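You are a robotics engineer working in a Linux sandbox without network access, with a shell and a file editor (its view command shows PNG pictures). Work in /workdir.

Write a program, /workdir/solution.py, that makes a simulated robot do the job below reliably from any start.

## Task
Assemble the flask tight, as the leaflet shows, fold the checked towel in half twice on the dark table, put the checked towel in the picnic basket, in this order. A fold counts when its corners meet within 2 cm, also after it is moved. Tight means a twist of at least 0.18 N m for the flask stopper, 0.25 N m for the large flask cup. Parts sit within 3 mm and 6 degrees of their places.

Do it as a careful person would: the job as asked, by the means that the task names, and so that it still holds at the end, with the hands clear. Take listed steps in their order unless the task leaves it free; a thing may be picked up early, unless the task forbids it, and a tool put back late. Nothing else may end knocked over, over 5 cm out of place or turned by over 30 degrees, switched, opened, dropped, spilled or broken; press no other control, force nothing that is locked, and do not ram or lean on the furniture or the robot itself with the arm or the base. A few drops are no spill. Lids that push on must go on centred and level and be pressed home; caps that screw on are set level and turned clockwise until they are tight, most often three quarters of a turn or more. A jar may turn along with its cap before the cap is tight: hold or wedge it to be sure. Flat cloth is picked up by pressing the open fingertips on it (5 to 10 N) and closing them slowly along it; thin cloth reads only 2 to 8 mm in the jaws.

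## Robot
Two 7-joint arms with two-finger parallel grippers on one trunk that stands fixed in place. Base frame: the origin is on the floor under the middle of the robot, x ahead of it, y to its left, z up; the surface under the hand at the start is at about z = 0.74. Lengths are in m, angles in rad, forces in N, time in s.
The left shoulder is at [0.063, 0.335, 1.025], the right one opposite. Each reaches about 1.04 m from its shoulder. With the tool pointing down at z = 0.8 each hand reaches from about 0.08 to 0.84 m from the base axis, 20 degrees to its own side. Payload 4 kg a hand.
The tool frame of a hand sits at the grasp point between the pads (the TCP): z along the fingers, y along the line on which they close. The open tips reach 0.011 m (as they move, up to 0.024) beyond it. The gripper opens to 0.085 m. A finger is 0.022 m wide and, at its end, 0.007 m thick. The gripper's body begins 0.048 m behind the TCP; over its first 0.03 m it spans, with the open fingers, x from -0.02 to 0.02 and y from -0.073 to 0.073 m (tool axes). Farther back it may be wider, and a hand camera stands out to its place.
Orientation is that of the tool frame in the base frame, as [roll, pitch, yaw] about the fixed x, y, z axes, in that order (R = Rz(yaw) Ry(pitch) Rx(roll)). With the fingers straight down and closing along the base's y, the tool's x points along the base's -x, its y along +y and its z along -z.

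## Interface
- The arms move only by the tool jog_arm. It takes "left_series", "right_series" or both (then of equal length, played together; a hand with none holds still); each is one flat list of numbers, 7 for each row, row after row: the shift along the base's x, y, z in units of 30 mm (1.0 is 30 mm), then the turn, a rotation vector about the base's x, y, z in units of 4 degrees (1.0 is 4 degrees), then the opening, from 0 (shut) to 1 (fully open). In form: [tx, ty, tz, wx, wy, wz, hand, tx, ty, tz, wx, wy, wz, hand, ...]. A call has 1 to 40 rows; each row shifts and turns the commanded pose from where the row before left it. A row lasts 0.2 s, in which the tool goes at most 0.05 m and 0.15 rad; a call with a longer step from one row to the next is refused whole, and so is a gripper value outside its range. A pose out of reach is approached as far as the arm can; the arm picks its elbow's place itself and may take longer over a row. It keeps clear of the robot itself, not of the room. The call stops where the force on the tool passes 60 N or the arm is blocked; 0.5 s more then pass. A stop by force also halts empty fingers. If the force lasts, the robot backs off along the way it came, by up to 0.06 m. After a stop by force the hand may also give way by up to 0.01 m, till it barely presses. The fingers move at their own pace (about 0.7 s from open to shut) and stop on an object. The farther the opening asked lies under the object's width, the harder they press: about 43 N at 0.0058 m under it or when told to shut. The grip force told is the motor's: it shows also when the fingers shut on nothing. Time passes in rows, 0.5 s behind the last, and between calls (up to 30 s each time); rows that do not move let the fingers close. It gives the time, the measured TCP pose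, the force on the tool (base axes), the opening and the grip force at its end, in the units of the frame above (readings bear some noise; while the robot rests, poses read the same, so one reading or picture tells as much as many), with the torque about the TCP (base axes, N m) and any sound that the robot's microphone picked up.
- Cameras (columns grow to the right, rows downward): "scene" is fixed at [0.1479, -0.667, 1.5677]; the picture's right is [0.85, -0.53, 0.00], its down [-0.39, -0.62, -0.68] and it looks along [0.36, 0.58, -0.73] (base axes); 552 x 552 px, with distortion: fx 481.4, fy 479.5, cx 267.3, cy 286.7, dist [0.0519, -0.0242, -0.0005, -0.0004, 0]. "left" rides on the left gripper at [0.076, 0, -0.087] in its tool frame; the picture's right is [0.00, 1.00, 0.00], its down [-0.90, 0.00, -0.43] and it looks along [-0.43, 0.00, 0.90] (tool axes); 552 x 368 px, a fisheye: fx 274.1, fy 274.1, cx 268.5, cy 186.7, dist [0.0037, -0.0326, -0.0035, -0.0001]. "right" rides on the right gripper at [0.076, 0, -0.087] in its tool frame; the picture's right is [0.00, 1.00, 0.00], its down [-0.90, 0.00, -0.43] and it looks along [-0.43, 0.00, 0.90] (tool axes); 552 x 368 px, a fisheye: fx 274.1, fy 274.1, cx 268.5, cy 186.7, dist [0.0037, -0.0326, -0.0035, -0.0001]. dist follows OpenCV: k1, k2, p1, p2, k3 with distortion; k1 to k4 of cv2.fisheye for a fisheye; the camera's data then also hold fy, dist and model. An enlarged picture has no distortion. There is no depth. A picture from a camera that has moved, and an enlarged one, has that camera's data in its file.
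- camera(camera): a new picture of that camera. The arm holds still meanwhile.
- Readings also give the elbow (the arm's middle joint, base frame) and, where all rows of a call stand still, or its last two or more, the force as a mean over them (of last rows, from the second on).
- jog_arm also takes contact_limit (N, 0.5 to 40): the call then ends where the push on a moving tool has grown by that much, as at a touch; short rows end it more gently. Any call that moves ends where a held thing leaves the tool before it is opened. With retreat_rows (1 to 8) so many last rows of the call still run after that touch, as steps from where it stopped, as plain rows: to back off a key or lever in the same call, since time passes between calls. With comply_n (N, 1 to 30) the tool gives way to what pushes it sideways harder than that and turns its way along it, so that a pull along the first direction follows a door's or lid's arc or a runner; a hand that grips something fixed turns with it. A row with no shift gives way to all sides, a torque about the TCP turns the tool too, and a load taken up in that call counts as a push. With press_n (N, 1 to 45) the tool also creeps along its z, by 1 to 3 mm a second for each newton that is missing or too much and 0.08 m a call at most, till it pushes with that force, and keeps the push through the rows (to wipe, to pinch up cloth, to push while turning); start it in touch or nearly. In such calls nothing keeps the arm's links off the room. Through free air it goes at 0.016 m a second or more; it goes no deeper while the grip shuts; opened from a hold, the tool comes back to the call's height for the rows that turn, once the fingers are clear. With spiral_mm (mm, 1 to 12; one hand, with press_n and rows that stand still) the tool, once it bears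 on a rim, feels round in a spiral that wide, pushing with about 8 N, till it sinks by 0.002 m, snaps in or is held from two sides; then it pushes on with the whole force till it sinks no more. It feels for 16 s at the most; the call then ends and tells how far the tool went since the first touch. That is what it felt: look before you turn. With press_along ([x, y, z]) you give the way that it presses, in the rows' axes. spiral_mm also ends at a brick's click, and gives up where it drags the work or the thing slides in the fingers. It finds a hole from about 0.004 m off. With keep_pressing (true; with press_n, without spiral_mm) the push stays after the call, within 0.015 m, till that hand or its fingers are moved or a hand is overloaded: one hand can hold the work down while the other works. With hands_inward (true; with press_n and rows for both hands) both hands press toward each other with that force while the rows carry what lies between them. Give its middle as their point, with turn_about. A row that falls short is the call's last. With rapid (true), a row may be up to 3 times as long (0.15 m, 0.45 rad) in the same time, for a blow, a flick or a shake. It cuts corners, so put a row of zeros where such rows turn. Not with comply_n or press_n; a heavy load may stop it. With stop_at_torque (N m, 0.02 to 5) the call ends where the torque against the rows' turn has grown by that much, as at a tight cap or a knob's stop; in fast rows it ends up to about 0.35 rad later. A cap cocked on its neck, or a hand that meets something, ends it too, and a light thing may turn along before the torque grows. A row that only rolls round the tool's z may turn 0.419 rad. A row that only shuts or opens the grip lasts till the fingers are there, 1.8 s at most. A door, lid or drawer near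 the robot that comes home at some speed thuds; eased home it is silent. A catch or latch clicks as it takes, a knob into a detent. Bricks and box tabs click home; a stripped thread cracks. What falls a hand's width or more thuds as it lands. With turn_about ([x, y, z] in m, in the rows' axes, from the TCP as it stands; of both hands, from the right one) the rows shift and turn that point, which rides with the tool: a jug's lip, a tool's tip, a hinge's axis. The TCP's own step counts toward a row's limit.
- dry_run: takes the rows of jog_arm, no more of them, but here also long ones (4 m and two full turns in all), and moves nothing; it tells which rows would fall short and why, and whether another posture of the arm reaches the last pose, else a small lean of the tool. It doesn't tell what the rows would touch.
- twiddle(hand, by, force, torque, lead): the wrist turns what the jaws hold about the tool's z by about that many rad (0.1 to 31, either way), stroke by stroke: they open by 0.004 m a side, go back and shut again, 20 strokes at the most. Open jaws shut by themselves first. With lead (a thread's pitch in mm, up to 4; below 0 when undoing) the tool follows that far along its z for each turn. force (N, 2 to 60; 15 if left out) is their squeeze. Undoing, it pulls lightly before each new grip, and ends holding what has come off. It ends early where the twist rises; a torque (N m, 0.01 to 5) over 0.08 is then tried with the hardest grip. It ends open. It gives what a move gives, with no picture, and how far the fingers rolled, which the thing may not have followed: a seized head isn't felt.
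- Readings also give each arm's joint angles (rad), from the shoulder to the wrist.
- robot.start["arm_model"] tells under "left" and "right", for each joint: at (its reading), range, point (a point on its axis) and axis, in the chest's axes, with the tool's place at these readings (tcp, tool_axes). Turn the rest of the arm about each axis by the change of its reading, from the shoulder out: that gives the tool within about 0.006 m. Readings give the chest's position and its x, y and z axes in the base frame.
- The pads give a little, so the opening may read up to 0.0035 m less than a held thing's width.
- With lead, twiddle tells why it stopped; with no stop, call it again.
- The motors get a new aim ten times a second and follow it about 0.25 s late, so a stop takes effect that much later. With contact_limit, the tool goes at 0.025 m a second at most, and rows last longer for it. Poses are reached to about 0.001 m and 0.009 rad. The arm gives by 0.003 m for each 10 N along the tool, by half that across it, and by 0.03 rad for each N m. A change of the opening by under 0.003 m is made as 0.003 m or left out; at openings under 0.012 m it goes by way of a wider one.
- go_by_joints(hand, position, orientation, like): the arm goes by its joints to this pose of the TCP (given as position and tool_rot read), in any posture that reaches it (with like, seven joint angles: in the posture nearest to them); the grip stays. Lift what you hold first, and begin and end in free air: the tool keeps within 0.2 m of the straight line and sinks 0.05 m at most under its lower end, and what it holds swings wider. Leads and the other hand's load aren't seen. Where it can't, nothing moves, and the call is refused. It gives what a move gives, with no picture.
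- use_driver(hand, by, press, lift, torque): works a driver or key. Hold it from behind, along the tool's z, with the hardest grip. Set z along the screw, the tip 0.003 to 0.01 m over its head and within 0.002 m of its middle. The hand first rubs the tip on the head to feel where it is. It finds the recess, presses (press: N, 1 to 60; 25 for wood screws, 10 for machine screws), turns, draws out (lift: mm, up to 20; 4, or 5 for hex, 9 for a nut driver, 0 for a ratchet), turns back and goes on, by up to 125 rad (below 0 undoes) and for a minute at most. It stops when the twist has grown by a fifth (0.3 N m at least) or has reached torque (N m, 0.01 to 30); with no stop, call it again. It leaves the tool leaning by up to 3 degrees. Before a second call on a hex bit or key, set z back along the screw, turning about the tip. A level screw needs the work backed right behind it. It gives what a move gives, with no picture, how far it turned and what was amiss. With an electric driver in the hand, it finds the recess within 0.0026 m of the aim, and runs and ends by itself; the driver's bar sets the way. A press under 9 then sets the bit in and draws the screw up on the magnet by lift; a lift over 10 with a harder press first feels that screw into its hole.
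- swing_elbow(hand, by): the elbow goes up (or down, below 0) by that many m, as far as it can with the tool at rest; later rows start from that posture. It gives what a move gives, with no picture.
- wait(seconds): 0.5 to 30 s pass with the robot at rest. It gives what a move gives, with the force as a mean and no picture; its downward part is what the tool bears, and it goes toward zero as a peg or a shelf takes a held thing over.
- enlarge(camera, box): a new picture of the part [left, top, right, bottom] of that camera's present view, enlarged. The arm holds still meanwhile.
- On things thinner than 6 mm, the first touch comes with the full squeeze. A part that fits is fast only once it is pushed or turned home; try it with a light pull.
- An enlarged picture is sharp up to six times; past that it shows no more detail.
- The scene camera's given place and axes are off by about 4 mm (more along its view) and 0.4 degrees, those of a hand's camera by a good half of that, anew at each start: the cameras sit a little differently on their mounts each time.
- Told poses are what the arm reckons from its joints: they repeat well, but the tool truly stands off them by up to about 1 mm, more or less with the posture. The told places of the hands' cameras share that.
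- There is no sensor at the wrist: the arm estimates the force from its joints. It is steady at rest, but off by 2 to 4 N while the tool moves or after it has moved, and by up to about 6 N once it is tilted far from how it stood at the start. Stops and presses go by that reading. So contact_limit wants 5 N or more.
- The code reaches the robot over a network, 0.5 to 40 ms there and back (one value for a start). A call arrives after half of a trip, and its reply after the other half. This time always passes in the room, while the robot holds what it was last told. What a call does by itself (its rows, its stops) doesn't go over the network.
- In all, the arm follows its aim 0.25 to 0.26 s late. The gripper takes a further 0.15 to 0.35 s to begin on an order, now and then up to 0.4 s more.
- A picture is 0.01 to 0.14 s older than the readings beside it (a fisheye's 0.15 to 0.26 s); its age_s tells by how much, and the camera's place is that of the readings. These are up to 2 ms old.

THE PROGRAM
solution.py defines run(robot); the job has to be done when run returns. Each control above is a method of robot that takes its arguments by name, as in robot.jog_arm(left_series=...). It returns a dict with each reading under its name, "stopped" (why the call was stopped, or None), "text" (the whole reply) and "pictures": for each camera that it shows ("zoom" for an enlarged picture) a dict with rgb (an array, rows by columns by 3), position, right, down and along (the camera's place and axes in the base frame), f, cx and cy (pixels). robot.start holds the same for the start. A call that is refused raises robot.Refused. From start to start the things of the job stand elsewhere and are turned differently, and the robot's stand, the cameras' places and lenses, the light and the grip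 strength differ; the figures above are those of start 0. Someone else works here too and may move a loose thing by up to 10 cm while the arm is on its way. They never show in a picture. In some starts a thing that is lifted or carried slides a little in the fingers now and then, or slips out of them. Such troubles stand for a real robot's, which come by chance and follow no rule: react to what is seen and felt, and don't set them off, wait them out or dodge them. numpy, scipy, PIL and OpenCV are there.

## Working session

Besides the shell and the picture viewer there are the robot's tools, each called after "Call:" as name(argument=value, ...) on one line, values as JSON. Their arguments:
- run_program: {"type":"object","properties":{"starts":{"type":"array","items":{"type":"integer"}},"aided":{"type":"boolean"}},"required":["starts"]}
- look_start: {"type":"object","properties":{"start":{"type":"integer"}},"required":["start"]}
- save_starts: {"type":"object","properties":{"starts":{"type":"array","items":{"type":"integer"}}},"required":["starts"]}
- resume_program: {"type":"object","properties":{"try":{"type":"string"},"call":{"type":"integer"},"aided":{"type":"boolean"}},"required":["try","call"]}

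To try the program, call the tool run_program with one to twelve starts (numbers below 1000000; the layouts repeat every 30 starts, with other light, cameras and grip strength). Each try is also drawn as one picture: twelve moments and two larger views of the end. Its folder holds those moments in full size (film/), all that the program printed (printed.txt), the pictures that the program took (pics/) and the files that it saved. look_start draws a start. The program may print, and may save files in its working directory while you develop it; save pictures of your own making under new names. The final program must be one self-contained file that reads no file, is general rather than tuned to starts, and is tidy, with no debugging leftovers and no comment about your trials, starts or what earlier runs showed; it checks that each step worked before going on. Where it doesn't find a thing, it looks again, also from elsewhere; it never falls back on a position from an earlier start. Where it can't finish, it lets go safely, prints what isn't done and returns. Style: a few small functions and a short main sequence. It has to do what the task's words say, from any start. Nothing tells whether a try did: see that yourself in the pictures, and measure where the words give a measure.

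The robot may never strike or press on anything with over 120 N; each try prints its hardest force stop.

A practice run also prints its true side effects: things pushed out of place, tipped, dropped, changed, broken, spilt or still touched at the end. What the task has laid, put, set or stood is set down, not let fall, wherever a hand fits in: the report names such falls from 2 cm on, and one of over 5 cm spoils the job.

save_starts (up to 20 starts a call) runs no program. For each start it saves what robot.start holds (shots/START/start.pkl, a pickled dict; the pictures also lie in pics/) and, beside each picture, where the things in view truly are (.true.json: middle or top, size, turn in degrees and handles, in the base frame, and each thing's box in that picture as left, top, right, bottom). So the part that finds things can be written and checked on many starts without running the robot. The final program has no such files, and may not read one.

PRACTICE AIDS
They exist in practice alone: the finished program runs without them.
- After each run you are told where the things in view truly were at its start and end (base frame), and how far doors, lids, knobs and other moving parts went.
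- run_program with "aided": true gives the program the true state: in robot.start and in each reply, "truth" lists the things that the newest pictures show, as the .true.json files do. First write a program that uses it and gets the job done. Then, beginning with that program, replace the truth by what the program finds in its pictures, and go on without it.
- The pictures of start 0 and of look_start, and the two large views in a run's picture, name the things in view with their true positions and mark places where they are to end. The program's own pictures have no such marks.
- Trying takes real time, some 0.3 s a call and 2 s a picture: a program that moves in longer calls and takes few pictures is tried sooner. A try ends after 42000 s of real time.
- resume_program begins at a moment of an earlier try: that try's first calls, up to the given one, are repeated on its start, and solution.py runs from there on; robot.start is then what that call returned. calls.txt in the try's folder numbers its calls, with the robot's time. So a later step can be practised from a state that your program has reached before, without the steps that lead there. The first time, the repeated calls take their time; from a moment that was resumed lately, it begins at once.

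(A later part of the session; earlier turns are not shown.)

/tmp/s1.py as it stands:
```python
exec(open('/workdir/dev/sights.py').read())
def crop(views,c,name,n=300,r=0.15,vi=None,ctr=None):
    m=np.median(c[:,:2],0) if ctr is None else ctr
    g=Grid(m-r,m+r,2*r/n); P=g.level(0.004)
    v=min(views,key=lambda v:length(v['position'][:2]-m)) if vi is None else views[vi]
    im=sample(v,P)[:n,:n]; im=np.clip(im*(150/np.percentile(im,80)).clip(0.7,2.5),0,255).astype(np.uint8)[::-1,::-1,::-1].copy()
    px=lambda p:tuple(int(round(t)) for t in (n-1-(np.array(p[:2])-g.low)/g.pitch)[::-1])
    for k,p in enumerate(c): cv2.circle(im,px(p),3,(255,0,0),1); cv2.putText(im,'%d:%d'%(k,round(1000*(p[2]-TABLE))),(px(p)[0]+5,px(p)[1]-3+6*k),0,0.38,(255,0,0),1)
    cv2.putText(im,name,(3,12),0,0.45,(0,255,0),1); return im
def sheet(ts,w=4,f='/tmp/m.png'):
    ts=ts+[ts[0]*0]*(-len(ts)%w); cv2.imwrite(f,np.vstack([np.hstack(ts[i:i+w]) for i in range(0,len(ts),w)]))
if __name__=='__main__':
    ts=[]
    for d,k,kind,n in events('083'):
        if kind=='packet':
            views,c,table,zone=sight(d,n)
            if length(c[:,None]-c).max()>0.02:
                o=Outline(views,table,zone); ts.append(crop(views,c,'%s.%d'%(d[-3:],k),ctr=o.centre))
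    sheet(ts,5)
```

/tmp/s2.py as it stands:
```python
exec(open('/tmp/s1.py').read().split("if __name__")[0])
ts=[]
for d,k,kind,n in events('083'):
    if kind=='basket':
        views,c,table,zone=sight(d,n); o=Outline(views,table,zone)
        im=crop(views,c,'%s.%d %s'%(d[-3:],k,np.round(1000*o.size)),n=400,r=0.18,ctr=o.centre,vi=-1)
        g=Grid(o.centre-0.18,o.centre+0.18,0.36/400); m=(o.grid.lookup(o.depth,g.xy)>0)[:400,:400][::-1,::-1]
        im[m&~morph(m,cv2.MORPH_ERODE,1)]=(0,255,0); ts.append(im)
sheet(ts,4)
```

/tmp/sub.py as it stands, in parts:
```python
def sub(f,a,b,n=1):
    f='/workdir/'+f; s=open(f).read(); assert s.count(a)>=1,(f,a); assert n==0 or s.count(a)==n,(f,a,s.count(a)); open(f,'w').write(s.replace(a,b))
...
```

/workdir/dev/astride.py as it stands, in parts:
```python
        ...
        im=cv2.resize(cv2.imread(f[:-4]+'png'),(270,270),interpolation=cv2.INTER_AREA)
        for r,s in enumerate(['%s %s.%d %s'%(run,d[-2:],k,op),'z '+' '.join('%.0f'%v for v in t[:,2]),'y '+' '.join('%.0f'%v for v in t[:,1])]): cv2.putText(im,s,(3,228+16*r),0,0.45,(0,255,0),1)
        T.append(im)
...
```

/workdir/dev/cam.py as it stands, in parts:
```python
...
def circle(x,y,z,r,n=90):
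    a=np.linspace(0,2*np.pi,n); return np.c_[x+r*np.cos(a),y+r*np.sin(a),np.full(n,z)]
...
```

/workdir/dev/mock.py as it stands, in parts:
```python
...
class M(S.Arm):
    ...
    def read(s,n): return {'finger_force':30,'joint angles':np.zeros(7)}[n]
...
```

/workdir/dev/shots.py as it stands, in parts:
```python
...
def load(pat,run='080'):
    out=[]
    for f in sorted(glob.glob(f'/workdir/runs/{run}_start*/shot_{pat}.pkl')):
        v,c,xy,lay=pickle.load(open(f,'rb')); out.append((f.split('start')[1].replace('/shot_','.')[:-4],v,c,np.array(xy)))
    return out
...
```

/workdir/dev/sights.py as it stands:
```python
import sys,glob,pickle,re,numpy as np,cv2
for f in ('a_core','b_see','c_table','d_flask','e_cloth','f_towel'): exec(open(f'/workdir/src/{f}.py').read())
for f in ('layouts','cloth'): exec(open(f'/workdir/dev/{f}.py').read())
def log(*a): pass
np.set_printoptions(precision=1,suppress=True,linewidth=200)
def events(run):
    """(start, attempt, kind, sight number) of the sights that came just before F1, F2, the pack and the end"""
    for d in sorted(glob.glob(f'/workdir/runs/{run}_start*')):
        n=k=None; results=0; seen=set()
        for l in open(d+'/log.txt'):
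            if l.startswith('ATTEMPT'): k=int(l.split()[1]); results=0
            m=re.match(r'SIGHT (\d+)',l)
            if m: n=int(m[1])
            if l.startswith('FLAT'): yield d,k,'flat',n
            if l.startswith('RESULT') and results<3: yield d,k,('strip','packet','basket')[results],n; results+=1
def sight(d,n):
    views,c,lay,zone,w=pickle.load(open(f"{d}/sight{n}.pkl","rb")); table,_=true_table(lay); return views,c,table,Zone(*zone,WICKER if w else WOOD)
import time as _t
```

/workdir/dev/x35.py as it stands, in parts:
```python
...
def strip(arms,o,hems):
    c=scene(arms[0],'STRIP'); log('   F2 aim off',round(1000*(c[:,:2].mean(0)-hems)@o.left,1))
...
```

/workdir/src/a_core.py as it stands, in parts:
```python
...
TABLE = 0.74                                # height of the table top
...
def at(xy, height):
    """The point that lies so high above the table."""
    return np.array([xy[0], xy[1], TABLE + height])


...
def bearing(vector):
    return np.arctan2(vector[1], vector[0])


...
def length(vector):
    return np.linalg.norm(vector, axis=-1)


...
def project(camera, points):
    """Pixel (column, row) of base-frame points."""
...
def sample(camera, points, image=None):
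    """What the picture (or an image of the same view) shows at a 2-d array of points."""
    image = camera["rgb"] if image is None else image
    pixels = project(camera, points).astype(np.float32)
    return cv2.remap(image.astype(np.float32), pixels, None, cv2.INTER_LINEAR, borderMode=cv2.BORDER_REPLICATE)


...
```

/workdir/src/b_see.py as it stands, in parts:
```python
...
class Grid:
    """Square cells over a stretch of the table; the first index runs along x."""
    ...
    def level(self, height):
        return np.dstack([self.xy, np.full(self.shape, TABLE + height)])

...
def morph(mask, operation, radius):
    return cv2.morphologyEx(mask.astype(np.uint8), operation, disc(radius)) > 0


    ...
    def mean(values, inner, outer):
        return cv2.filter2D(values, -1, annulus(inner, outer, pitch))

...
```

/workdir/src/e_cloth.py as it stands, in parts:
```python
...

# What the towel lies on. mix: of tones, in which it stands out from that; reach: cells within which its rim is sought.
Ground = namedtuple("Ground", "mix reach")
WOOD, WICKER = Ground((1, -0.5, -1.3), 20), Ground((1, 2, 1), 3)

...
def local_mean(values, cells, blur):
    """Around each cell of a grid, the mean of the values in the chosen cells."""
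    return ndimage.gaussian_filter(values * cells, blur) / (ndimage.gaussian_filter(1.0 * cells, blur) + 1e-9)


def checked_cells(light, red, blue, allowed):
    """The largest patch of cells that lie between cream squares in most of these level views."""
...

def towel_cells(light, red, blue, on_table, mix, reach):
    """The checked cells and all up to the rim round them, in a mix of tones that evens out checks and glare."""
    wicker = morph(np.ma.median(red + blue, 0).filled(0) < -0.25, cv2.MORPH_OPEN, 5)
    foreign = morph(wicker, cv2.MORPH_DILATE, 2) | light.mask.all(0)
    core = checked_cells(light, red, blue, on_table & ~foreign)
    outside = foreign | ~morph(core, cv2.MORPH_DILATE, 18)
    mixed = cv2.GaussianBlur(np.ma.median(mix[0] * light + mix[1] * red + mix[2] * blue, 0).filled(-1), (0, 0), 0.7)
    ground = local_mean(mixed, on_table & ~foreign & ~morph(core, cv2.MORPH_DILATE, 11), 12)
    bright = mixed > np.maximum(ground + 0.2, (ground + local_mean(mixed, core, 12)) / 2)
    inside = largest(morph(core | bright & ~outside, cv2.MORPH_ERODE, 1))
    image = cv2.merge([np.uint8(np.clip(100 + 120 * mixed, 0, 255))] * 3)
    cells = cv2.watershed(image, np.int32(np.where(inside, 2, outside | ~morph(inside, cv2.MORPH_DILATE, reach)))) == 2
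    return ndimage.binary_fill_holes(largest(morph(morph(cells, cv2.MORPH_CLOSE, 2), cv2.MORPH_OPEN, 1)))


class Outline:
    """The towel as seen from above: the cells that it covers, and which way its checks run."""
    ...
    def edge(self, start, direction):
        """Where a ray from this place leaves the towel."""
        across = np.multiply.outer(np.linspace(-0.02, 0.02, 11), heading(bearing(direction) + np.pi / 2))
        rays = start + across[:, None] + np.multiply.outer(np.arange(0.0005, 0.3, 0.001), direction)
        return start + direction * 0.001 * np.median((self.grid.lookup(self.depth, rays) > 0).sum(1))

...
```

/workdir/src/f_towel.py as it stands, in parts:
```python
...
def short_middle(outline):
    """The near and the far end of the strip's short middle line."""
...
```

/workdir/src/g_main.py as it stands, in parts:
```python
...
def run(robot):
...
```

```bash
cd /workdir; cat > /tmp/s3.py <<'E'
exec(open('/tmp/s1.py').read().split("if __name__")[0])
import json
ts=[]
for d,k,kind,n in events('083'):
    if kind=='strip':
        views,c,table,zone=sight(d,n); o=Outline(views,table,zone)
        hems,fold=short_middle(o); a=o.ahead
        i=np.argsort(-c[:,1]); lo=[min(p,key=lambda j:c[j,2]) for p in (i[:2],i[2:])]
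        m=c[:,:2].mean(0)
        L=open(d+'/log.txt').read().split('ATTEMPT %d '%k)[1]; b=re.search(r'lifted 46 . (\S+)/',L)[1]
        guess=np.mean([o.edge(o.centre+0.04*o.ahead,w) for w in (o.left,-o.left)],0)
        print(d[-3:],k,'b',b,'fold-true %.1f hems-true %.1f'%(1000*(fold-m)@a,1000*(hems-m)@a),'aim %.1f'%(1000*(m-hems)@o.left),'guess %.1f'%(1000*(m-guess)@o.left),'fold x %.0f'%(1000*fold[0]),'skew %.3f'%bearing(a),'span',np.round(1000*length(c[i[:2],:2].mean(0)-c[i[2:],:2].mean(0))))
        g=Grid(o.centre-[0.1,0.24],o.centre+[0.1,0.24],0.0012); P=g.level(0.003)
        im=np.where((g.xy[...,1]>o.centre[1])[...,None],sample(views[-2],P),sample(views[-1],P))[:160,:396][::-1,::-1,::-1].astype(np.uint8).copy()
        cv2.putText(im,'%s.%d %s'%(d[-3:],k,b),(3,12),0,0.45,(0,255,0) if float(b)>3 else (0,0,255),1); ts.append(im)
sheet(ts,4)
E
python3 /tmp/s3.py
```

```text
120 0 b 1.9 fold-true 151.8 hems-true -2.2 aim -3.7 guess -3.3 fold x 581 skew 0.000 span 434.0
120 1 b 2.9 fold-true 151.5 hems-true -3.5 aim -5.1 guess -6.8 fold x 580 skew 0.000 span 437.0
120 2 b 1.9 fold-true 153.8 hems-true -3.2 aim -3.9 guess -4.4 fold x 582 skew 0.005 span 434.0
121 0 b 3.2 fold-true 150.8 hems-true -3.2 aim 0.7 guess -0.5 fold x 571 skew 0.000 span 435.0
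121 1 b 3.2 fold-true 149.8 hems-true -4.2 aim 0.4 guess 0.2 fold x 571 skew 0.005 span 432.0
122 0 b 3.6 fold-true 153.7 hems-true -4.3 aim -0.3 guess -0.0 fold x 573 skew -0.005 span 434.0
122 1 b 3.6 fold-true 153.1 hems-true -4.9 aim -0.1 guess -0.4 fold x 571 skew -0.005 span 434.0
122 2 b 1.6 fold-true 153.5 hems-true -2.5 aim -1.4 guess -2.8 fold x 573 skew 0.000 span 433.0
122 3 b 4.0 fold-true 146.0 hems-true -11.0 aim -1.4 guess -2.4 fold x 571 skew -0.005 span 429.0
125 0 b 2.1 fold-true 152.8 hems-true -5.2 aim -2.0 guess -1.2 fold x 573 skew 0.000 span 435.0
125 1 b 4.5 fold-true 152.6 hems-true -3.4 aim -1.9 guess -2.5 fold x 571 skew 0.005 span 434.0
126 0 b 3.9 fold-true 153.3 hems-true -2.7 aim -0.5 guess -1.0 fold x 571 skew 0.000 span 433.0
126 1 b 3.9 fold-true 149.3 hems-true -6.7 aim -3.2 guess -3.5 fold x 569 skew 0.000 span 435.0
127 0 b 2.0 fold-true 154.3 hems-true -1.7 aim 1.2 guess 0.8 fold x 583 skew 0.005 span 433.0
127 1 b 2.0 fold-true 152.8 hems-true -3.2 aim -2.5 guess -1.1 fold x 583 skew 0.000 span 429.0
127 2 b 3.6 fold-true 151.9 hems-true -4.1 aim -3.4 guess -5.3 fold x 583 skew 0.005 span 432.0
129 0 b 4.0 fold-true 152.8 hems-true -3.2 aim -1.0 guess 0.2 fold x 573 skew 0.005 span 432.0
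129 1 b 5.2 fold-true 153.3 hems-true -4.7 aim 0.9 guess 1.5 fold x 571 skew 0.000 span 434.0
129 2 b 4.4 fold-true 151.8 hems-true -4.2 aim 0.9 guess 0.7 fold x 571 skew 0.000 span 435.0
129 3 b 4.8 fold-true 150.5 hems-true -5.5 aim -0.7 guess -0.0 fold x 569 skew 0.000 span 433.0
131 0 b 2.5 fold-true 151.8 hems-true -4.2 aim -4.3 guess -3.9 fold x 573 skew -0.005 span 432.0
131 1 b 3.5 fold-true 150.0 hems-true -4.0 aim -2.4 guess -1.5 fold x 569 skew -0.010 span 434.0
132 0 b 3.7 fold-true 153.5 hems-true -2.5 aim -0.5 guess 0.4 fold x 575 skew 0.011 span 434.0
132 1 b 3.7 fold-true 154.0 hems-true -2.0 aim -1.1 guess -0.9 fold x 575 skew 0.000 span 434.0
135 0 b 5.0 fold-true 155.3 hems-true -0.7 aim -0.4 guess -2.0 fold x 579 skew 0.000 span 435.0
135 1 b 3.6 fold-true 147.7 hems-true -8.3 aim -0.9 guess -1.4 fold x 574 skew 0.005 span 433.0
135 2 b 5.0 fold-true 154.0 hems-true -0.0 aim -1.4 guess -1.4 fold x 579 skew -0.010 span 436.0
142 0 b 4.0 fold-true 153.3 hems-true -2.7 aim -1.0 guess -0.8 fold x 633 skew 0.000 span 434.0
142 1 b 3.6 fold-true 152.3 hems-true -1.7 aim -1.6 guess -1.2 fold x 633 skew -0.005 span 431.0
142 2 b 2.0 fold-true 154.0 hems-true -2.0 aim -0.9 guess 0.2 fold x 633 skew 0.000 span 435.0
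149 0 b 5.3 fold-true 148.2 hems-true -7.8 aim 0.6 guess -0.3 fold x 506 skew -0.010 span 436.0
```

```bash
cd /workdir; cat > /tmp/z6.py <<'E'
import glob,re,json,sys,numpy as np
for d in sorted(glob.glob('runs/%s_start*'%sys.argv[1])):
    for l in open(d+'/log.txt'):
        if l.startswith('ATTEMPT'): k=l.split()[1]
        m=re.match(r'RESULT t .*? (\[\[.*\]\])',l)
        if m: c=np.array(json.loads(m[1])); ns=[]
        m=re.match(r'\s+corner (\d+)',l)
        if m and 'ns' in globals(): ns.append(m[1])
        m=re.match(r'\s+fits (.*?) skew',l)
        if m: f=m[1]
        if l.startswith('   GAP'):
            dd=c[:,None]-c; print(d[-3:],k,'c'+ns[0],'G %2d xy %2d dx %2d dy %2d z %2d..%2d |'%(np.linalg.norm(dd,axis=-1).max(),np.linalg.norm(dd[...,:2],axis=-1).max(),*np.ptp(c,axis=0)[:2],c[:,2].min(),c[:,2].max()),l.strip(),'|',re.sub(' +',' ',f))
E
python3 /tmp/z6.py 083; grep -h real runs/082_start112/log.txt | tail -1 | cut -c1-100;  grep -h real runs/081_start112/log.txt | tail -1 | cut -c1-100
```

```text
120 2 c32 G 12 xy 10 dx  9 dy  9 z  1..11 | GAP 16.9 level 14.2 L 217.8 W 161.6 miss 4.1 height 12.5 | [0.0052 0.0011] 0.995
121 0 c12 G 11 xy  9 dx  9 dy  6 z  1..10 | GAP 15.8 level 15.8 L 219.3 W 160.9 miss 4.1 height 8.0 | [0.005 0.0038] 1.0017
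121 1 c50 G 42 xy 34 dx 21 dy 32 z  1..26 | GAP 41.0 level 41.0 L 222.8 W 176.8 miss 18.6 height 6.0 | [0.0049 0.0146] 1.0447
122 0 c9 G 12 xy 12 dx  7 dy 10 z  2.. 9 | GAP 17.8 level 17.8 L 218.4 W 164.0 miss 8.1 height 9.0 | [0.007 0.0075] 1.0427
122 3 c45 G 21 xy 21 dx 15 dy 16 z  5.. 8 | GAP 23.6 level 23.6 L 219.7 W 159.6 miss 10.7 height 5.0 | [0.0071 0.0048] 1.0187
125 1 c25 G  8 xy  7 dx  7 dy  6 z  5..10 | GAP 14.5 level 13.1 L 218.3 W 158.5 miss 2.9 height 10.0 | [0.0075 0.0101] 1.048
126 0 c13 G 11 xy  5 dx  5 dy  2 z  1..11 | GAP 15.9 level 11.4 L 217.6 W 156.8 miss 2.7 height 13.0 | [0.005 0.0055] 1.0326
126 0 c16 G 11 xy  9 dx  8 dy  8 z  6..16 | GAP 14.5 level 11.8 L 216.1 W 161.0 miss 3.0 height 11.0 | [0.0122 0.0063] 1.0792
126 1 c27 G 15 xy 15 dx  9 dy 13 z  1.. 6 | GAP 13.7 level 11.7 L 217.8 W 156.8 miss 2.0 height 10.0 | [0.005 0.0055] 1.0031
126 1 c30 G  9 xy  8 dx  6 dy  7 z  6..10 | GAP 10.7 level 8.9 L 215.0 W 158.7 miss 3.1 height 8.0 | [0.0134 0.0046] 1.0604
127 0 c32 G 27 xy 27 dx 18 dy 21 z  1.. 9 | GAP 38.5 level 38.5 L 230.5 W 165.0 miss 17.5 height 5.0 | [0.0164 0.0067] 1.0285
127 1 c43 G 30 xy 30 dx 29 dy 10 z  8..13 | GAP 30.7 level 30.7 L 228.2 W 166.2 miss 1.3 height 14.0 | [0.0177 0.0117] 1.1002
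127 2 c56 G 21 xy 10 dx  6 dy  9 z  2..21 | GAP 23.9 level 16.3 L 219.6 W 161.2 miss 5.1 height 20.0 | [0.009 0.0115] 1.039
129 0 c11 G 10 xy  9 dx  9 dy  7 z  1.. 4 | GAP 19.0 level 16.0 L 219.6 W 160.8 miss 4.8 height 14.0 | [0.0053 0.0056] 1.0307
129 1 c23 G 10 xy  9 dx  9 dy  5 z  1.. 4 | GAP 18.8 level 17.0 L 220.0 W 161.6 miss 4.5 height 13.0 | [0.005 0.0055] 1.0341
129 2 c36 G 11 xy 11 dx 10 dy  7 z  5.. 9 | GAP 20.8 level 16.5 L 220.0 W 160.6 miss 4.9 height 16.0 | [0.0092 0.0024] 1.0271
129 3 c49 G 10 xy 10 dx  8 dy  9 z  1.. 8 | GAP 19.5 level 19.2 L 222.4 W 158.4 miss 5.8 height 12.0 | [0.007 0.0175] 1.0483
131 0 c11 G 11 xy 11 dx  5 dy 11 z  1.. 5 | GAP 15.3 level 15.3 L 219.1 W 160.7 miss 3.4 height 5.0 | [0.0031 0.004 ] 0.9882
131 0 c14 G 95 xy 95 dx 70 dy 69 z  6.. 8 | GAP 18.2 level 18.2 L 220.6 W 162.2 miss 4.3 height 8.0 | [0.0115 0.0078] 1.0665
131 1 c36 G 19 xy 16 dx 10 dy 13 z  1..15 | GAP 17.0 level 16.2 L 220.8 W 156.4 miss 3.6 height 11.0 | [0.005 0.0035] 1.0058
131 1 c39 G 35 xy 35 dx 11 dy 35 z  6..30 | GAP 26.6 level 14.3 L 213.2 W 154.8 miss 6.5 height 24.0 | [0.0144 0.0041] 1.0217
132 0 c38 G  8 xy  8 dx  6 dy  6 z  1.. 5 | GAP 15.8 level 11.2 L 216.9 W 158.5 miss 2.2 height 13.0 | [0.0058 0.0037] 0.9912
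132 1 c52 G  7 xy  7 dx  6 dy  4 z  1.. 8 | GAP 16.9 level 13.6 L 218.7 W 158.1 miss 3.1 height 13.0 | [0.0076 0.007 ] 1.0489
135 0 c21 G 11 xy 11 dx  9 dy 10 z  1.. 6 | GAP 17.9 level 17.9 L 219.7 W 163.7 miss 5.7 height 7.0 | [0.0052 0.006 ] 1.0201
135 2 c59 G 18 xy 12 dx  9 dy  9 z  1..14 | GAP 21.8 level 10.9 L 217.2 W 156.0 miss 2.2 height 20.0 | [0.003 0.0055] 1.0112
142 0 c13 G 10 xy  9 dx  6 dy  7 z  1.. 8 | GAP 18.6 level 18.6 L 221.9 W 159.0 miss 3.6 height 8.0 | [0.0063 0.0015] 0.9947
142 1 c28 G 14 xy  5 dx  3 dy  5 z  1..15 | GAP 15.3 level 13.3 L 217.2 W 161.4 miss 5.1 height 11.0 | [0.003 0.0035] 0.9936
142 2 c43 G 35 xy 35 dx 30 dy 19 z  1..10 | GAP 37.3 level 37.3 L 233.9 W 159.3 miss 13.4 height 4.0 | [0.0164 0.0011] 1.0106grep: runs/081_start112/log.txt: No such file or directory
```

```bash
cd /workdir; cat > /tmp/c1.py <<'E'
exec(open('/tmp/s1.py').read().split("if __name__")[0])
import subprocess
rows=[l.split() for l in subprocess.run('python3 /tmp/z6.py 083',shell=True,capture_output=True,text=True).stdout.splitlines()]
ts=[]
for r in rows:
    views,rough,inward,c,k=pickle.load(open('runs/083_start%s/corner%s.pkl'%(r[0],r[2][1:]),'rb'))
    for v in views:
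        im=np.ascontiguousarray(v['rgb'][...,::-1]); q=project(v,at(rough+0.008*inward.sum(0),0.01)); s=v['f']/length(v['position']-at(rough,0))*0.028
        M=np.array([[80/s,0,80-q[0]*80/s],[0,80/s,80-q[1]*80/s]]); im=cv2.warpAffine(im,M,(160,160),flags=cv2.INTER_AREA)
        for p in c:
            u=M@[*project(v,p),1]
            if np.abs(u).max()<1000: cv2.circle(im,(int(u[0]),int(u[1])),2,(255,0,0),-1)
        cv2.putText(im,'%s.%s z%d h%s'%(r[0],r[1],1000*(c[:,2].max()-TABLE),r[r.index('height')+1][:-2]),(2,12),0,0.42,(0,255,0),1); ts.append(im)
sheet(ts,10)
E
python3 /tmp/c1.py
```

```text
(no output)
```

View /tmp/m.png

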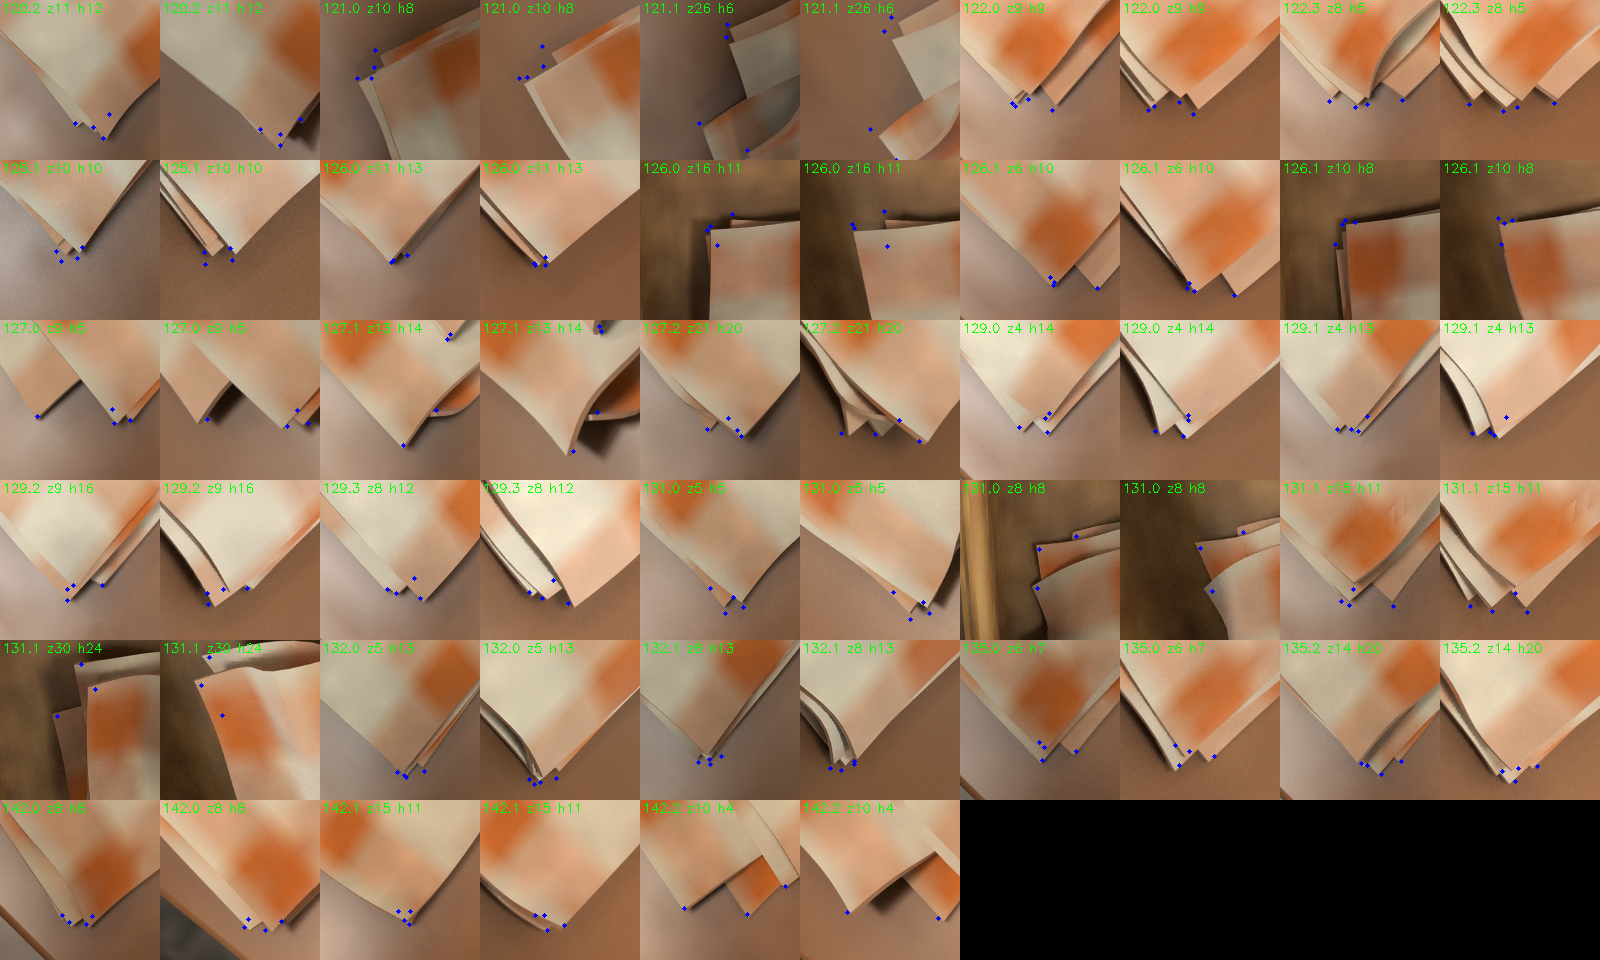

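```bash
cd /workdir; for r in $(ls runs | cut -c1-3 | sort -u | awk '$1>=66'); do f=$(ls runs/${r}_start*/solution.py 2>/dev/null | head -1); n=$(ls -d runs/${r}_start* | wc -l); echo "$r n=$n: $(cat runs/${r}_start*/log.txt 2>/dev/null | grep -E 'lifted 4[3-9]' | awk '{printf "%s:%s%s ",$2,$4,($6?","$6:"")}' | sed 's#/[0-9]*##g' | cut -c1-420)"; grep -hE 'pinch\(.*0\.04[3-9]|-0\.22|fold ?= ?outline' $f | cut -c1-170 | tail -3; done
```

```text
066 n=1: 
    poses = {far: stance(far, table, at(fold, 0), yaw, -0.22), near: on_ridge(near, 0, 0.55, 0.07)}
    pinch({far: poses[far]}, 0.046, 0.003)
067 n=1: 
    poses = {far: stance(far, table, at(fold, 0), yaw, -0.22), near: on_ridge(near, 0, 0.55, 0.07)}
    pinch({far: poses[far]}, 0.046, 0.003)
068 n=1: 
    poses = {far: stance(far, table, at(fold, 0), yaw, -0.22), near: on_ridge(near, 0, 0.55, 0.07)}
    pinch({far: poses[far]}, 0.046, 0.003)
069 n=12: 46:3.7 46:4.4 46:3.2 46:4.1 46:4.5 46:3.8 46:5.6 46:3.2 46:4.0 46:5.3 
    poses = {far: stance(far, table, at(fold, 0), yaw, -0.22), near: on_ridge(near, 0, 0.55, 0.07)}
    pinch({far: poses[far]}, 0.046, 0.003)
070 n=1: 
    poses = {far: stance(far, table, at(fold, 0), yaw, -0.22), near: on_ridge(near, 0, 0.55, 0.07)}
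    pinch({far: poses[far]}, 0.046, 0.003)
071 n=1: 
    poses = {far: stance(far, table, at(fold, 0), yaw, -0.22), near: on_ridge(near, 0, 0.55, 0.07)}
    pinch({far: poses[far]}, 0.046, 0.003)
072 n=1: 
    poses = {far: stance(far, table, at(fold, 0), yaw, -0.22), near: on_ridge(near, 0, 0.55, 0.07)}
    pinch({far: poses[far]}, 0.046, 0.003)
073 n=1: 
    poses = {far: stance(far, table, at(fold, 0), yaw, -0.22), near: on_ridge(near, 0, 0.55, 0.07)}
    pinch({far: poses[far]}, 0.046, 0.003)
074 n=12: 46:3.7 46:3.6 46:3.7 46:3.7 46:3.8 46:4.0 46:5.5 46:2.5 46:4.3 
    poses = {far: stance(far, table, at(fold, 0), yaw, -0.22), near: on_ridge(near, 0, 0.55, 0.07)}
    pinch({far: poses[far]}, 0.046, 0.003)
075 n=12: 
    fold = outline.edge(middle, outline.ahead) - 0.017 * outline.ahead - far.winding * DRAG * outline.left
    poses = {far: stance(far, table, at(fold, 0), yaw, -0.22), near: on_ridge(near, 0, 0.55, 0.07, 0.03)}
    pinch({far: poses[far]}, 0.046, 0.003)
076 n=1: 
    fold = outline.edge(middle, outline.ahead) - 0.017 * outline.ahead - far.winding * DRAG * outline.left
    poses = {far: stance(far, table, at(fold, 0), yaw, -0.22), near: on_ridge(near, 0, 0.55, 0.07, 0.03)}
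    pinch({far: poses[far]}, 0.046, 0.003)
077 n=1: 
    fold = outline.edge(middle, outline.ahead) - 0.017 * outline.ahead - far.winding * DRAG * outline.left
    poses = {far: stance(far, table, at(fold, 0), yaw, -0.22), near: on_ridge(near, 0, 0.55, 0.07, 0.03)}
    pinch({far: poses[far]}, 0.046, 0.003)
078 n=12: 46:10.8 46:3.2 46:3.2 46:3.2 46:2.5 46:3.2 46:3.2 46:3.2 46:3.2 46:4.4 46:5.3 46:3.2 46:3.2 46:4.8 46:3.6 46:2.9 46:3.6 46:2.9 46:1.9 46:4.5 46:3.5 46:6.1 46:3.7 46:9.5 46:3.7 46:2.0 46:4.1 46:2.5 46:4.3 46:3.7 46:5.3 46:4.0 46:2.8 46:3.7 46:3.6 46:2.1 46:3.9 46:3.1 
    fold = outline.edge(middle, outline.ahead) - 0.017 * outline.ahead - far.winding * DRAG * outline.left
    poses = {far: stance(far, table, at(fold, 0), yaw, -0.22), near: on_ridge(near, 0, 0.55, 0.07, 0.03)}
    pinch({far: poses[far]}, 0.046, 0.003)
079 n=1: 
    fold = outline.edge(middle, outline.ahead) - 0.017 * outline.ahead - far.winding * DRAG * outline.left
    poses = {far: stance(far, table, at(fold, 0), yaw, -0.22), near: on_ridge(near, 0, 0.55, 0.07, 0.03)}
    pinch({far: poses[far]}, 0.046, 0.003)
080 n=12: 46:4.9 46:3.2 46:2.0 46:5.6 46:5.5 46:5.5 46:3.7 46:4.1 46:3.5 46:5.8 
    fold=outline.edge(middle,outline.ahead)-0.017*outline.ahead-far.winding*0.001*outline.left
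    poses={far:stance(far,table,at(fold,0),yaw,-0.22),near:on_ridge(near,0,0.55,0.07,0.03)}
    approach(poses); pinch({far:poses[far]},0.046,0.003); rel(arms,'d:pinched')
081 n=1: 
    fold = outline.edge(middle, outline.ahead) - 0.017 * outline.ahead
    poses = {far: stance(far, table, at(fold, 0), yaw, -0.22), near: on_ridge(near, 0, 0.55, 0.07, 0.03)}
    pinch({far: poses[far]}, 0.046, 0.003)
082 n=1: 
    fold = outline.edge(middle, outline.ahead) - 0.017 * outline.ahead
    poses = {far: stance(far, table, at(fold, 0), yaw, -0.22), near: on_ridge(near, 0, 0.55, 0.07, 0.03)}
    pinch({far: poses[far]}, 0.046, 0.003)
083 n=12: 46:1.9 46:2.9 46:1.9 46:3.2 46:3.2 46:3.6 46:3.6 46:1.6 46:4.0 46:2.1 46:4.5 46:3.9 46:3.9 46:2.0 46:2.0 46:3.6 46:4.0 46:5.2 46:4.4 46:4.8 46:2.5 46:3.5 46:3.7 46:3.7 46:5.0 46:3.6 46:5.0 46:4.0 46:3.6 46:2.0 46:5.3 
    poses = {far: stance(far, table, at(start, 0), bearing(ahead), -0.22), near: on_ridge(near, 0, 0.55, 0.07, 0.03)}
    pinch({far: poses[far]}, 0.046, 0.003)
```

```bash
cd /workdir; grep -n "def tones" -A8 src/*.py; grep -n "def wood_colour" -A8 src/*.py; cat > /tmp/s4.py <<'E'
exec(open('/tmp/s1.py').read().split("if __name__")[0])
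ts=[]
_tc=towel_cells
def towel_cells(light,red,blue,on,mix,reach):
    global DATA; DATA=light,red,blue,on
    return _tc(light,red,blue,on,mix,reach)
for d,k,kind,n in events('083'):
    if kind=='basket':
        views,c,table,zone=sight(d,n); o=Outline(views,table,zone); light,red,blue,on=DATA
        mixed=np.ma.median(light+2*red+blue,0).filled(-1); i,j=np.argwhere(o.mask).mean(0).astype(int)
        wicker = morph(np.ma.median(red + blue, 0).filled(0) < -0.25, cv2.MORPH_OPEN, 5)
        foreign = morph(wicker, cv2.MORPH_DILATE, 2) | light.mask.all(0)
        core = checked_cells(light, red, blue, on & ~foreign)
        cl=np.median(mixed[core]); print(d[-3:],k,'cloth',np.percentile(mixed[core],[1,5,50,95]).round(2)*10,'ring',np.percentile(mixed[(o.depth<-0.008)&(o.depth>-0.02)],[5,50,95,99]).round(2)*10)
        im=cv2.merge([np.uint8(np.clip(200+100*(mixed-cl),0,255))]*3); im[core&~morph(core,cv2.MORPH_ERODE,1)]=(0,0,255); im[foreign,0]=120
        ts.append(cv2.resize(np.pad(im,((100,100),(0,0),(0,0)))[i+10:i+190,j-75:j+75][::-1,::-1],None,fx=2.4,fy=2.4,interpolation=0))
sheet(ts,4)
E
python3 /tmp/s4.py
```

```text
src/b_see.py:10:def tones(rgb, wood):
src/b_see.py-11-    """Log lightness, redness and blueness, each against the table's colour."""
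src/b_see.py-12-    red, green, blue = np.moveaxis(np.log((rgb + 4.0) / (wood + 4.0)), -1, 0)
src/b_see.py-13-    return np.stack([green, red - green, blue - green], -1).astype(np.float32)
src/b_see.py-14-
src/b_see.py-15-
src/b_see.py-16-def wood_colour(camera):
src/b_see.py-17-    """The table's colour in this picture."""
src/b_see.py-18-    pixels = camera["rgb"][::3, ::3].reshape(-1, 3).astype(float) + 1
src/b_see.py:16:def wood_colour(camera):
src/b_see.py-17-    """The table's colour in this picture."""
src/b_see.py-18-    pixels = camera["rgb"][::3, ::3].reshape(-1, 3).astype(float) + 1
src/b_see.py-19-    red, green, blue = pixels.T
src/b_see.py-20-    brown = (red > 1.25 * green) & (red < 1.65 * green) & (green > 1.2 * blue) & (green < 1.7 * blue) & (red > 45)
src/b_see.py-21-    return np.median(pixels[brown] if brown.sum() > 200 else pixels, axis=0)
src/b_see.py-22-
src/b_see.py-23-
src/b_see.py-24-def blend(views, points, feature=lambda image: image):
120 2 cloth [1.3 1.9 3.  3.4] ring [-8.8 -3.1 -0.6 -0.3]
121 0 cloth [1.4 2.  3.2 3.7] ring [-9.2 -3.9 -0.4 -0.2]
126 0 cloth [1.4 2.  3.  3.5] ring [-7.4 -4.3 -0.2  0.1]
126 1 cloth [1.2 1.8 3.1 3.5] ring [-8.5 -4.2 -0.4 -0. ]
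131 0 cloth [1.8 2.5 3.4 3.8] ring [-6.5 -2.4 -0.2  0.1]
131 1 cloth [1.5 2.3 3.3 3.8] ring [-5.5 -3.5 -0.3  0.5]
132 0 cloth [1.3 2.  3.2 3.7] ring [-7.3 -2.5 -0.5 -0.3]
132 1 cloth [1.4 2.1 3.2 3.7] ring [-8.4 -3.7 -0.1  0.1]
```

View /tmp/m.png

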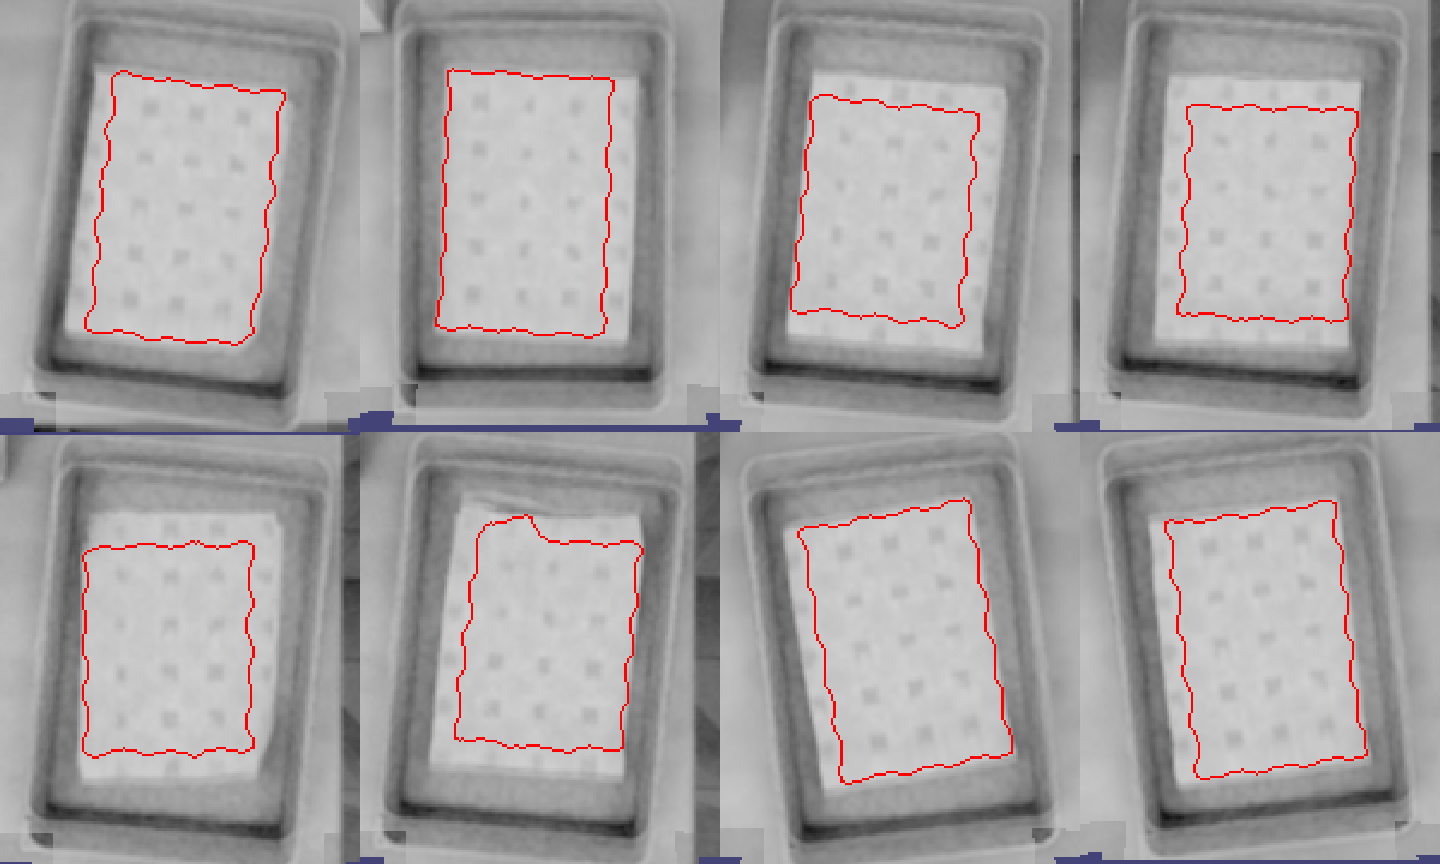

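```bash
cd /workdir; cat dev/sub.py mk.sh; cp src/e_cloth.py dev/old_e_083.py; cp src/f_towel.py dev/old_f_083.py; python3 - <<'E'
exec(open('dev/sub.py').read())
f='src/e_cloth.py'
sub(f,'''# What the towel lies on. mix: of tones, in which it stands out from that; reach: cells within which its rim is sought.
Ground = namedtuple("Ground", "mix reach")
WOOD, WICKER = Ground((1, -0.5, -1.3), 20), Ground((1, 2, 1), 3)''','''# What the towel lies on. mix: of tones, in which it stands out from that; shade: how much darker than the rest
# a part of it may be in that mix; reach: cells within which its rim is sought.
Ground = namedtuple("Ground", "mix shade reach")
WOOD, WICKER = Ground((1, -0.5, -1.3), np.inf, 20), Ground((1, 2, 1), 0.2, 3)''')
sub(f,'on_table, mix, reach):','on_table, mix, shade, reach):')
sub(f,'''    bright = mixed > np.maximum(ground + 0.2, (ground + local_mean(mixed, core, 12)) / 2)
''','''    cloth = local_mean(mixed, core, 12)
    bright = mixed > np.max([ground + 0.2, (ground + cloth) / 2, cloth - shade], 0)
''')
E
python3 /tmp/s2.py
```

```text
def sub(f,a,b,n=1):
    f='/workdir/'+f; s=open(f).read(); assert s.count(a)>=1,(f,a); assert n==0 or s.count(a)==n,(f,a,s.count(a)); open(f,'w').write(s.replace(a,b))
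def between(f,a,b,new):
    f='/workdir/'+f; s=open(f).read(); i=s.index(a); j=s.index(b,i+1) if b else len(s); open(f,'w').write(s[:i]+new+s[j:])
#!/bin/sh
cat src/*.py dev/dbg.py "$@" > solution.py && python3 -m py_compile solution.py
```

View /tmp/m.png

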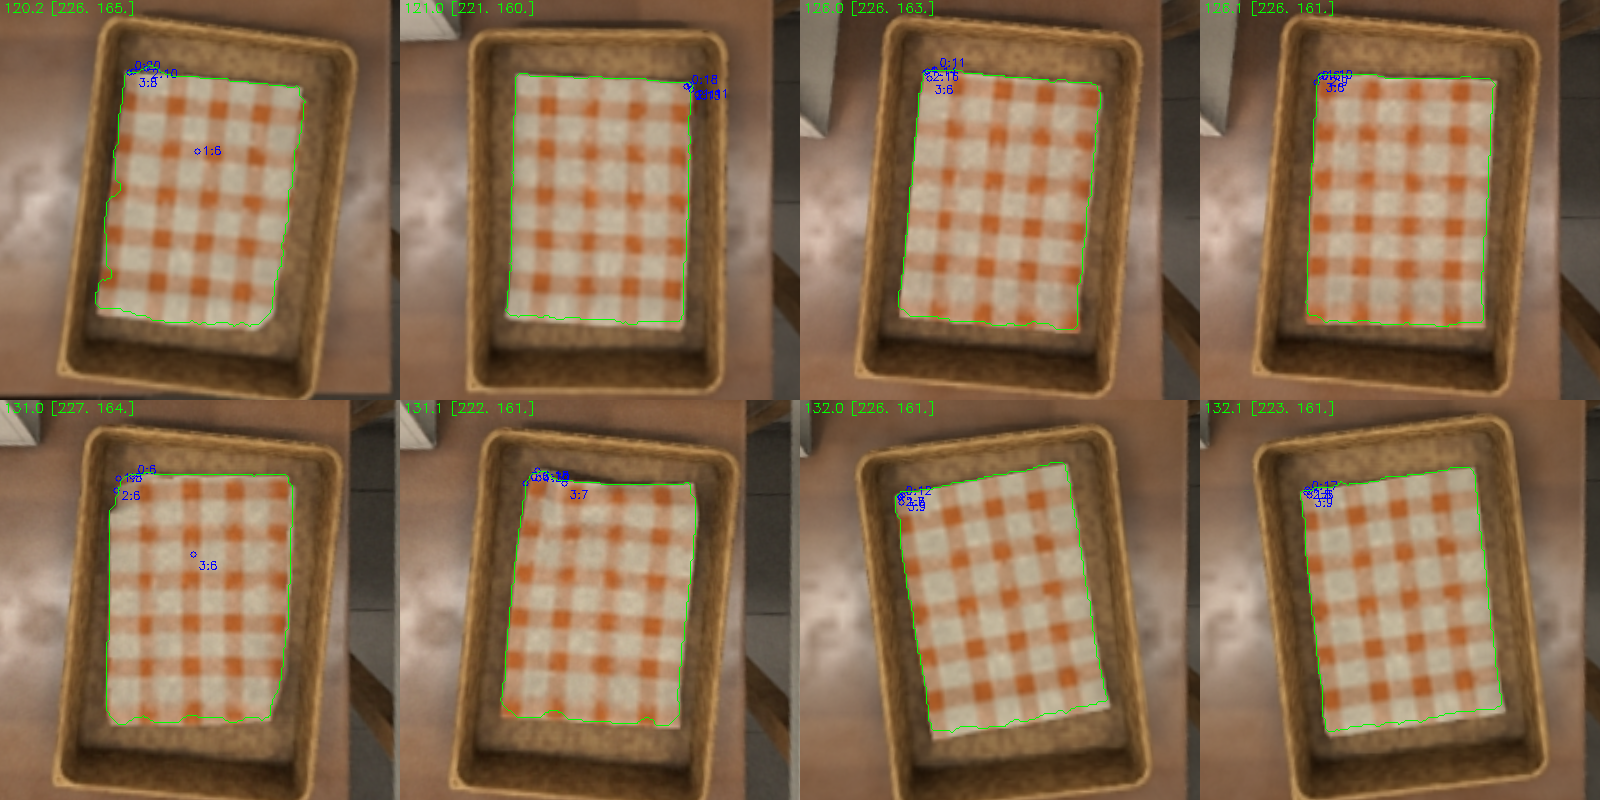

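```bash
cd /workdir; sed -i 's/Ground((1, 2, 1), 0.2, 3)/Ground((1, 2, 1), 0.25, 3)/' src/e_cloth.py; for d in runs/083_start*; do grep -E '!!|REFUSED|UNWIND|DEVERR|MISHAP' $d/log.txt | grep -v 'held thing left' | sed "s/^/${d: -3} /" | cut -c1-190; done | head -70; grep -c 'held thing left' runs/083_start*/log.txt | cut -d: -f2 | tr '\n' ' '
```

```text
121 MISHAP the grip band slid in the fingers
121 MISHAP the fingers missed the grip band
122 MISHAP the left arm was stopped on its way
126    !! 2413.9 ['right hand out of reach, approached as far as the arm can: row 9 (row 9: joint 6, 7 at its end (1 is at the shoulder); short by 0.']
126 MISHAP the towel did not follow both hands
126    !! 2431.9 ['right hand out of reach, approached as far as the arm can: row 13 (row 13: joint 5, 7 at its end (1 is at the shoulder); short by ']
131    !! 1363.3 ['stopped in row 2 (left hand): the force on the tool passed its limit at 72 N (the readings are from after the stop); the commanded']
135 MISHAP the left arm was stopped on its way
135 MISHAP the fingers missed the small flask cup
142 MISHAP the fingers did not get the towel
142    !! 966.0 ['right hand out of reach, approached as far as the arm can: row 4 (row 4: joint 4, 6 at its end (1 is at the shoulder); short by 0.']
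142    !! 1378.6 ['right hand out of reach, approached as far as the arm can: row 4 (row 4: joint 4, 6 at its end (1 is at the shoulder); short by 0.']
149 MISHAP the fingers missed the small flask cup
149 MISHAP the fingers did not get the towel
149 MISHAP the fingers did not get the towel
1 2 4 1 2 0 0 1 3 6 1 13 
```

```bash
cd /workdir; tail -22 runs/083_start142/log.txt | cut -c1-170; grep zone runs/083_start142/log.txt | cut -c1-250; cat dev/dbg.py
```

```text
    taut 0.324 l 2.3/37 r 5.6/23
SIGHT 28 size [100. 450.] area 0.260 miss [16, 12, 19, 13] t 2194.6 real 6446 [[731,-271,29],[797,112,18],[664,150,1],[741,-233,1]] open 0.31 
    widths [0.442 0.    0.   ] depths [0.056 0.08  0.102]
    lifted 50 l 5.2/37 r 3.2/37
    taut 0.383 l 5.2/37 r 3.2/37
SIGHT 29 size [209. 456.] area 0.407 miss [17, -14, 2, 0] t 2247.8 real 6713 [[734,-228,1],[539,111,1],[710,220,9],[703,-183,3]] open 0.42 
    widths [0.32  0.304 0.   ] depths [0.058 0.142 0.095]
    lifted 50 l 2.0/36 r 2.3/35
    taut 0.390 l 2.0/36 r 2.3/35
elbow reset right [ 0.12   0.654 -0.391  0.887  0.234  1.635 -0.424]
SIGHT 30 size [247. 416.] area 0.398 miss [5, -5, 11, -5] t 2289.2 real 6866 [[725,-216,1],[713,201,16],[488,129,13],[694,-84,40]] open 0.42 
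    widths [0.359 0.184 0.007] depths [0.041 0.133 0.176]
    lifted 50 l 10.1/35 r 7.6/31
    taut 0.299 l 10.1/35 r 5.9/26
elbow reset right [ 0.494  0.641  0.485  0.904 -0.284  1.655 -0.113]
SIGHT 31 size [303. 197.] area 0.303 miss [34, 12, 10, 9] t 2335.9 real 7085 [[369,243,-82],[726,210,11],[633,63,1],[439,242,19]] open 0.31 
    widths [0.106 0.148 0.185] depths [0.203 0.273 0.067]
    lifted 50 l 4.0/37 r 11.5/33
    taut 0.266 l 3.6/37 r 11.2/33
FAILED time
  end l t 2374.2 [0.6979 0.2637 0.8317] [-1.47  0.53  0.25] F [-1.1, 0.2, -2.0] T [0.13, -0.21, 0.2] op 0.0216 0.1
  end r t 2374.2 [0.4421 0.1755 0.8329] [-1.47 -0.47  0.25] F [0.6, 3.4, -1.4] T [-0.42, 0.05, -0.01] op 0.022 0.1
zone Zone(near=np.float64(0.42200000000000026), far=np.float64(0.7610000000000006), y=0, ground=Ground(mix=(1, -0.5, -1.3), reach=20)) 0.422 0.935 (array([ 0.5924, -0.4537]), np.float64(-0.08595107255203169)) true Zone(near=0.42000000000000004, far=0


import json, time
np.set_printoptions(precision=4, suppress=True, linewidth=200)
def log(*a):
    with open('log.txt','a') as f: print(*[round(float(v),4) if isinstance(v,(float,np.floating)) else v for v in a],file=f)
def show(a,tag):
    L=a.readings; h=a.side
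    log(f'  {tag} {h[0]} t',L['clock'],np.round(a.position,4),np.round(a.attitude,2),'F',L[h+'_ft_force'],'T',L[h+'_ft_torque'],'op',L[h+'_opening'],L[h+'_finger_force'])
    for l in L['text'].split('\n'):
        if not l.startswith(('clock','left_','right_','chest','left joints','right joints')): log('      >',l[:200])
def tru(a,n):
    for t in a.readings.get('truth',[]):
        if t['name']==n: return {k:v for k,v in t.items() if k not in('name','size','box','corners')}
_call=Arm.call
def _logged(self,control,**k):
    r=_call(self,control,**k)
    if control in('jog_arm','go_by_joints') and (r['stopped'] or 'out of reach' in r['text']) and 'contact_limit' not in k:
        log('   !!',r['clock'],[l[:130] for l in r['text'].split('\n') if not l.startswith(('clock','left_','right_','chest','left joints','right joints'))][-1:],*([[r[h+k] for k in('_elbow','_position','_joint angles')] for h in('left','right')] if 'blocked' in r['text'] else []))
    return r
Arm.call=_logged
```

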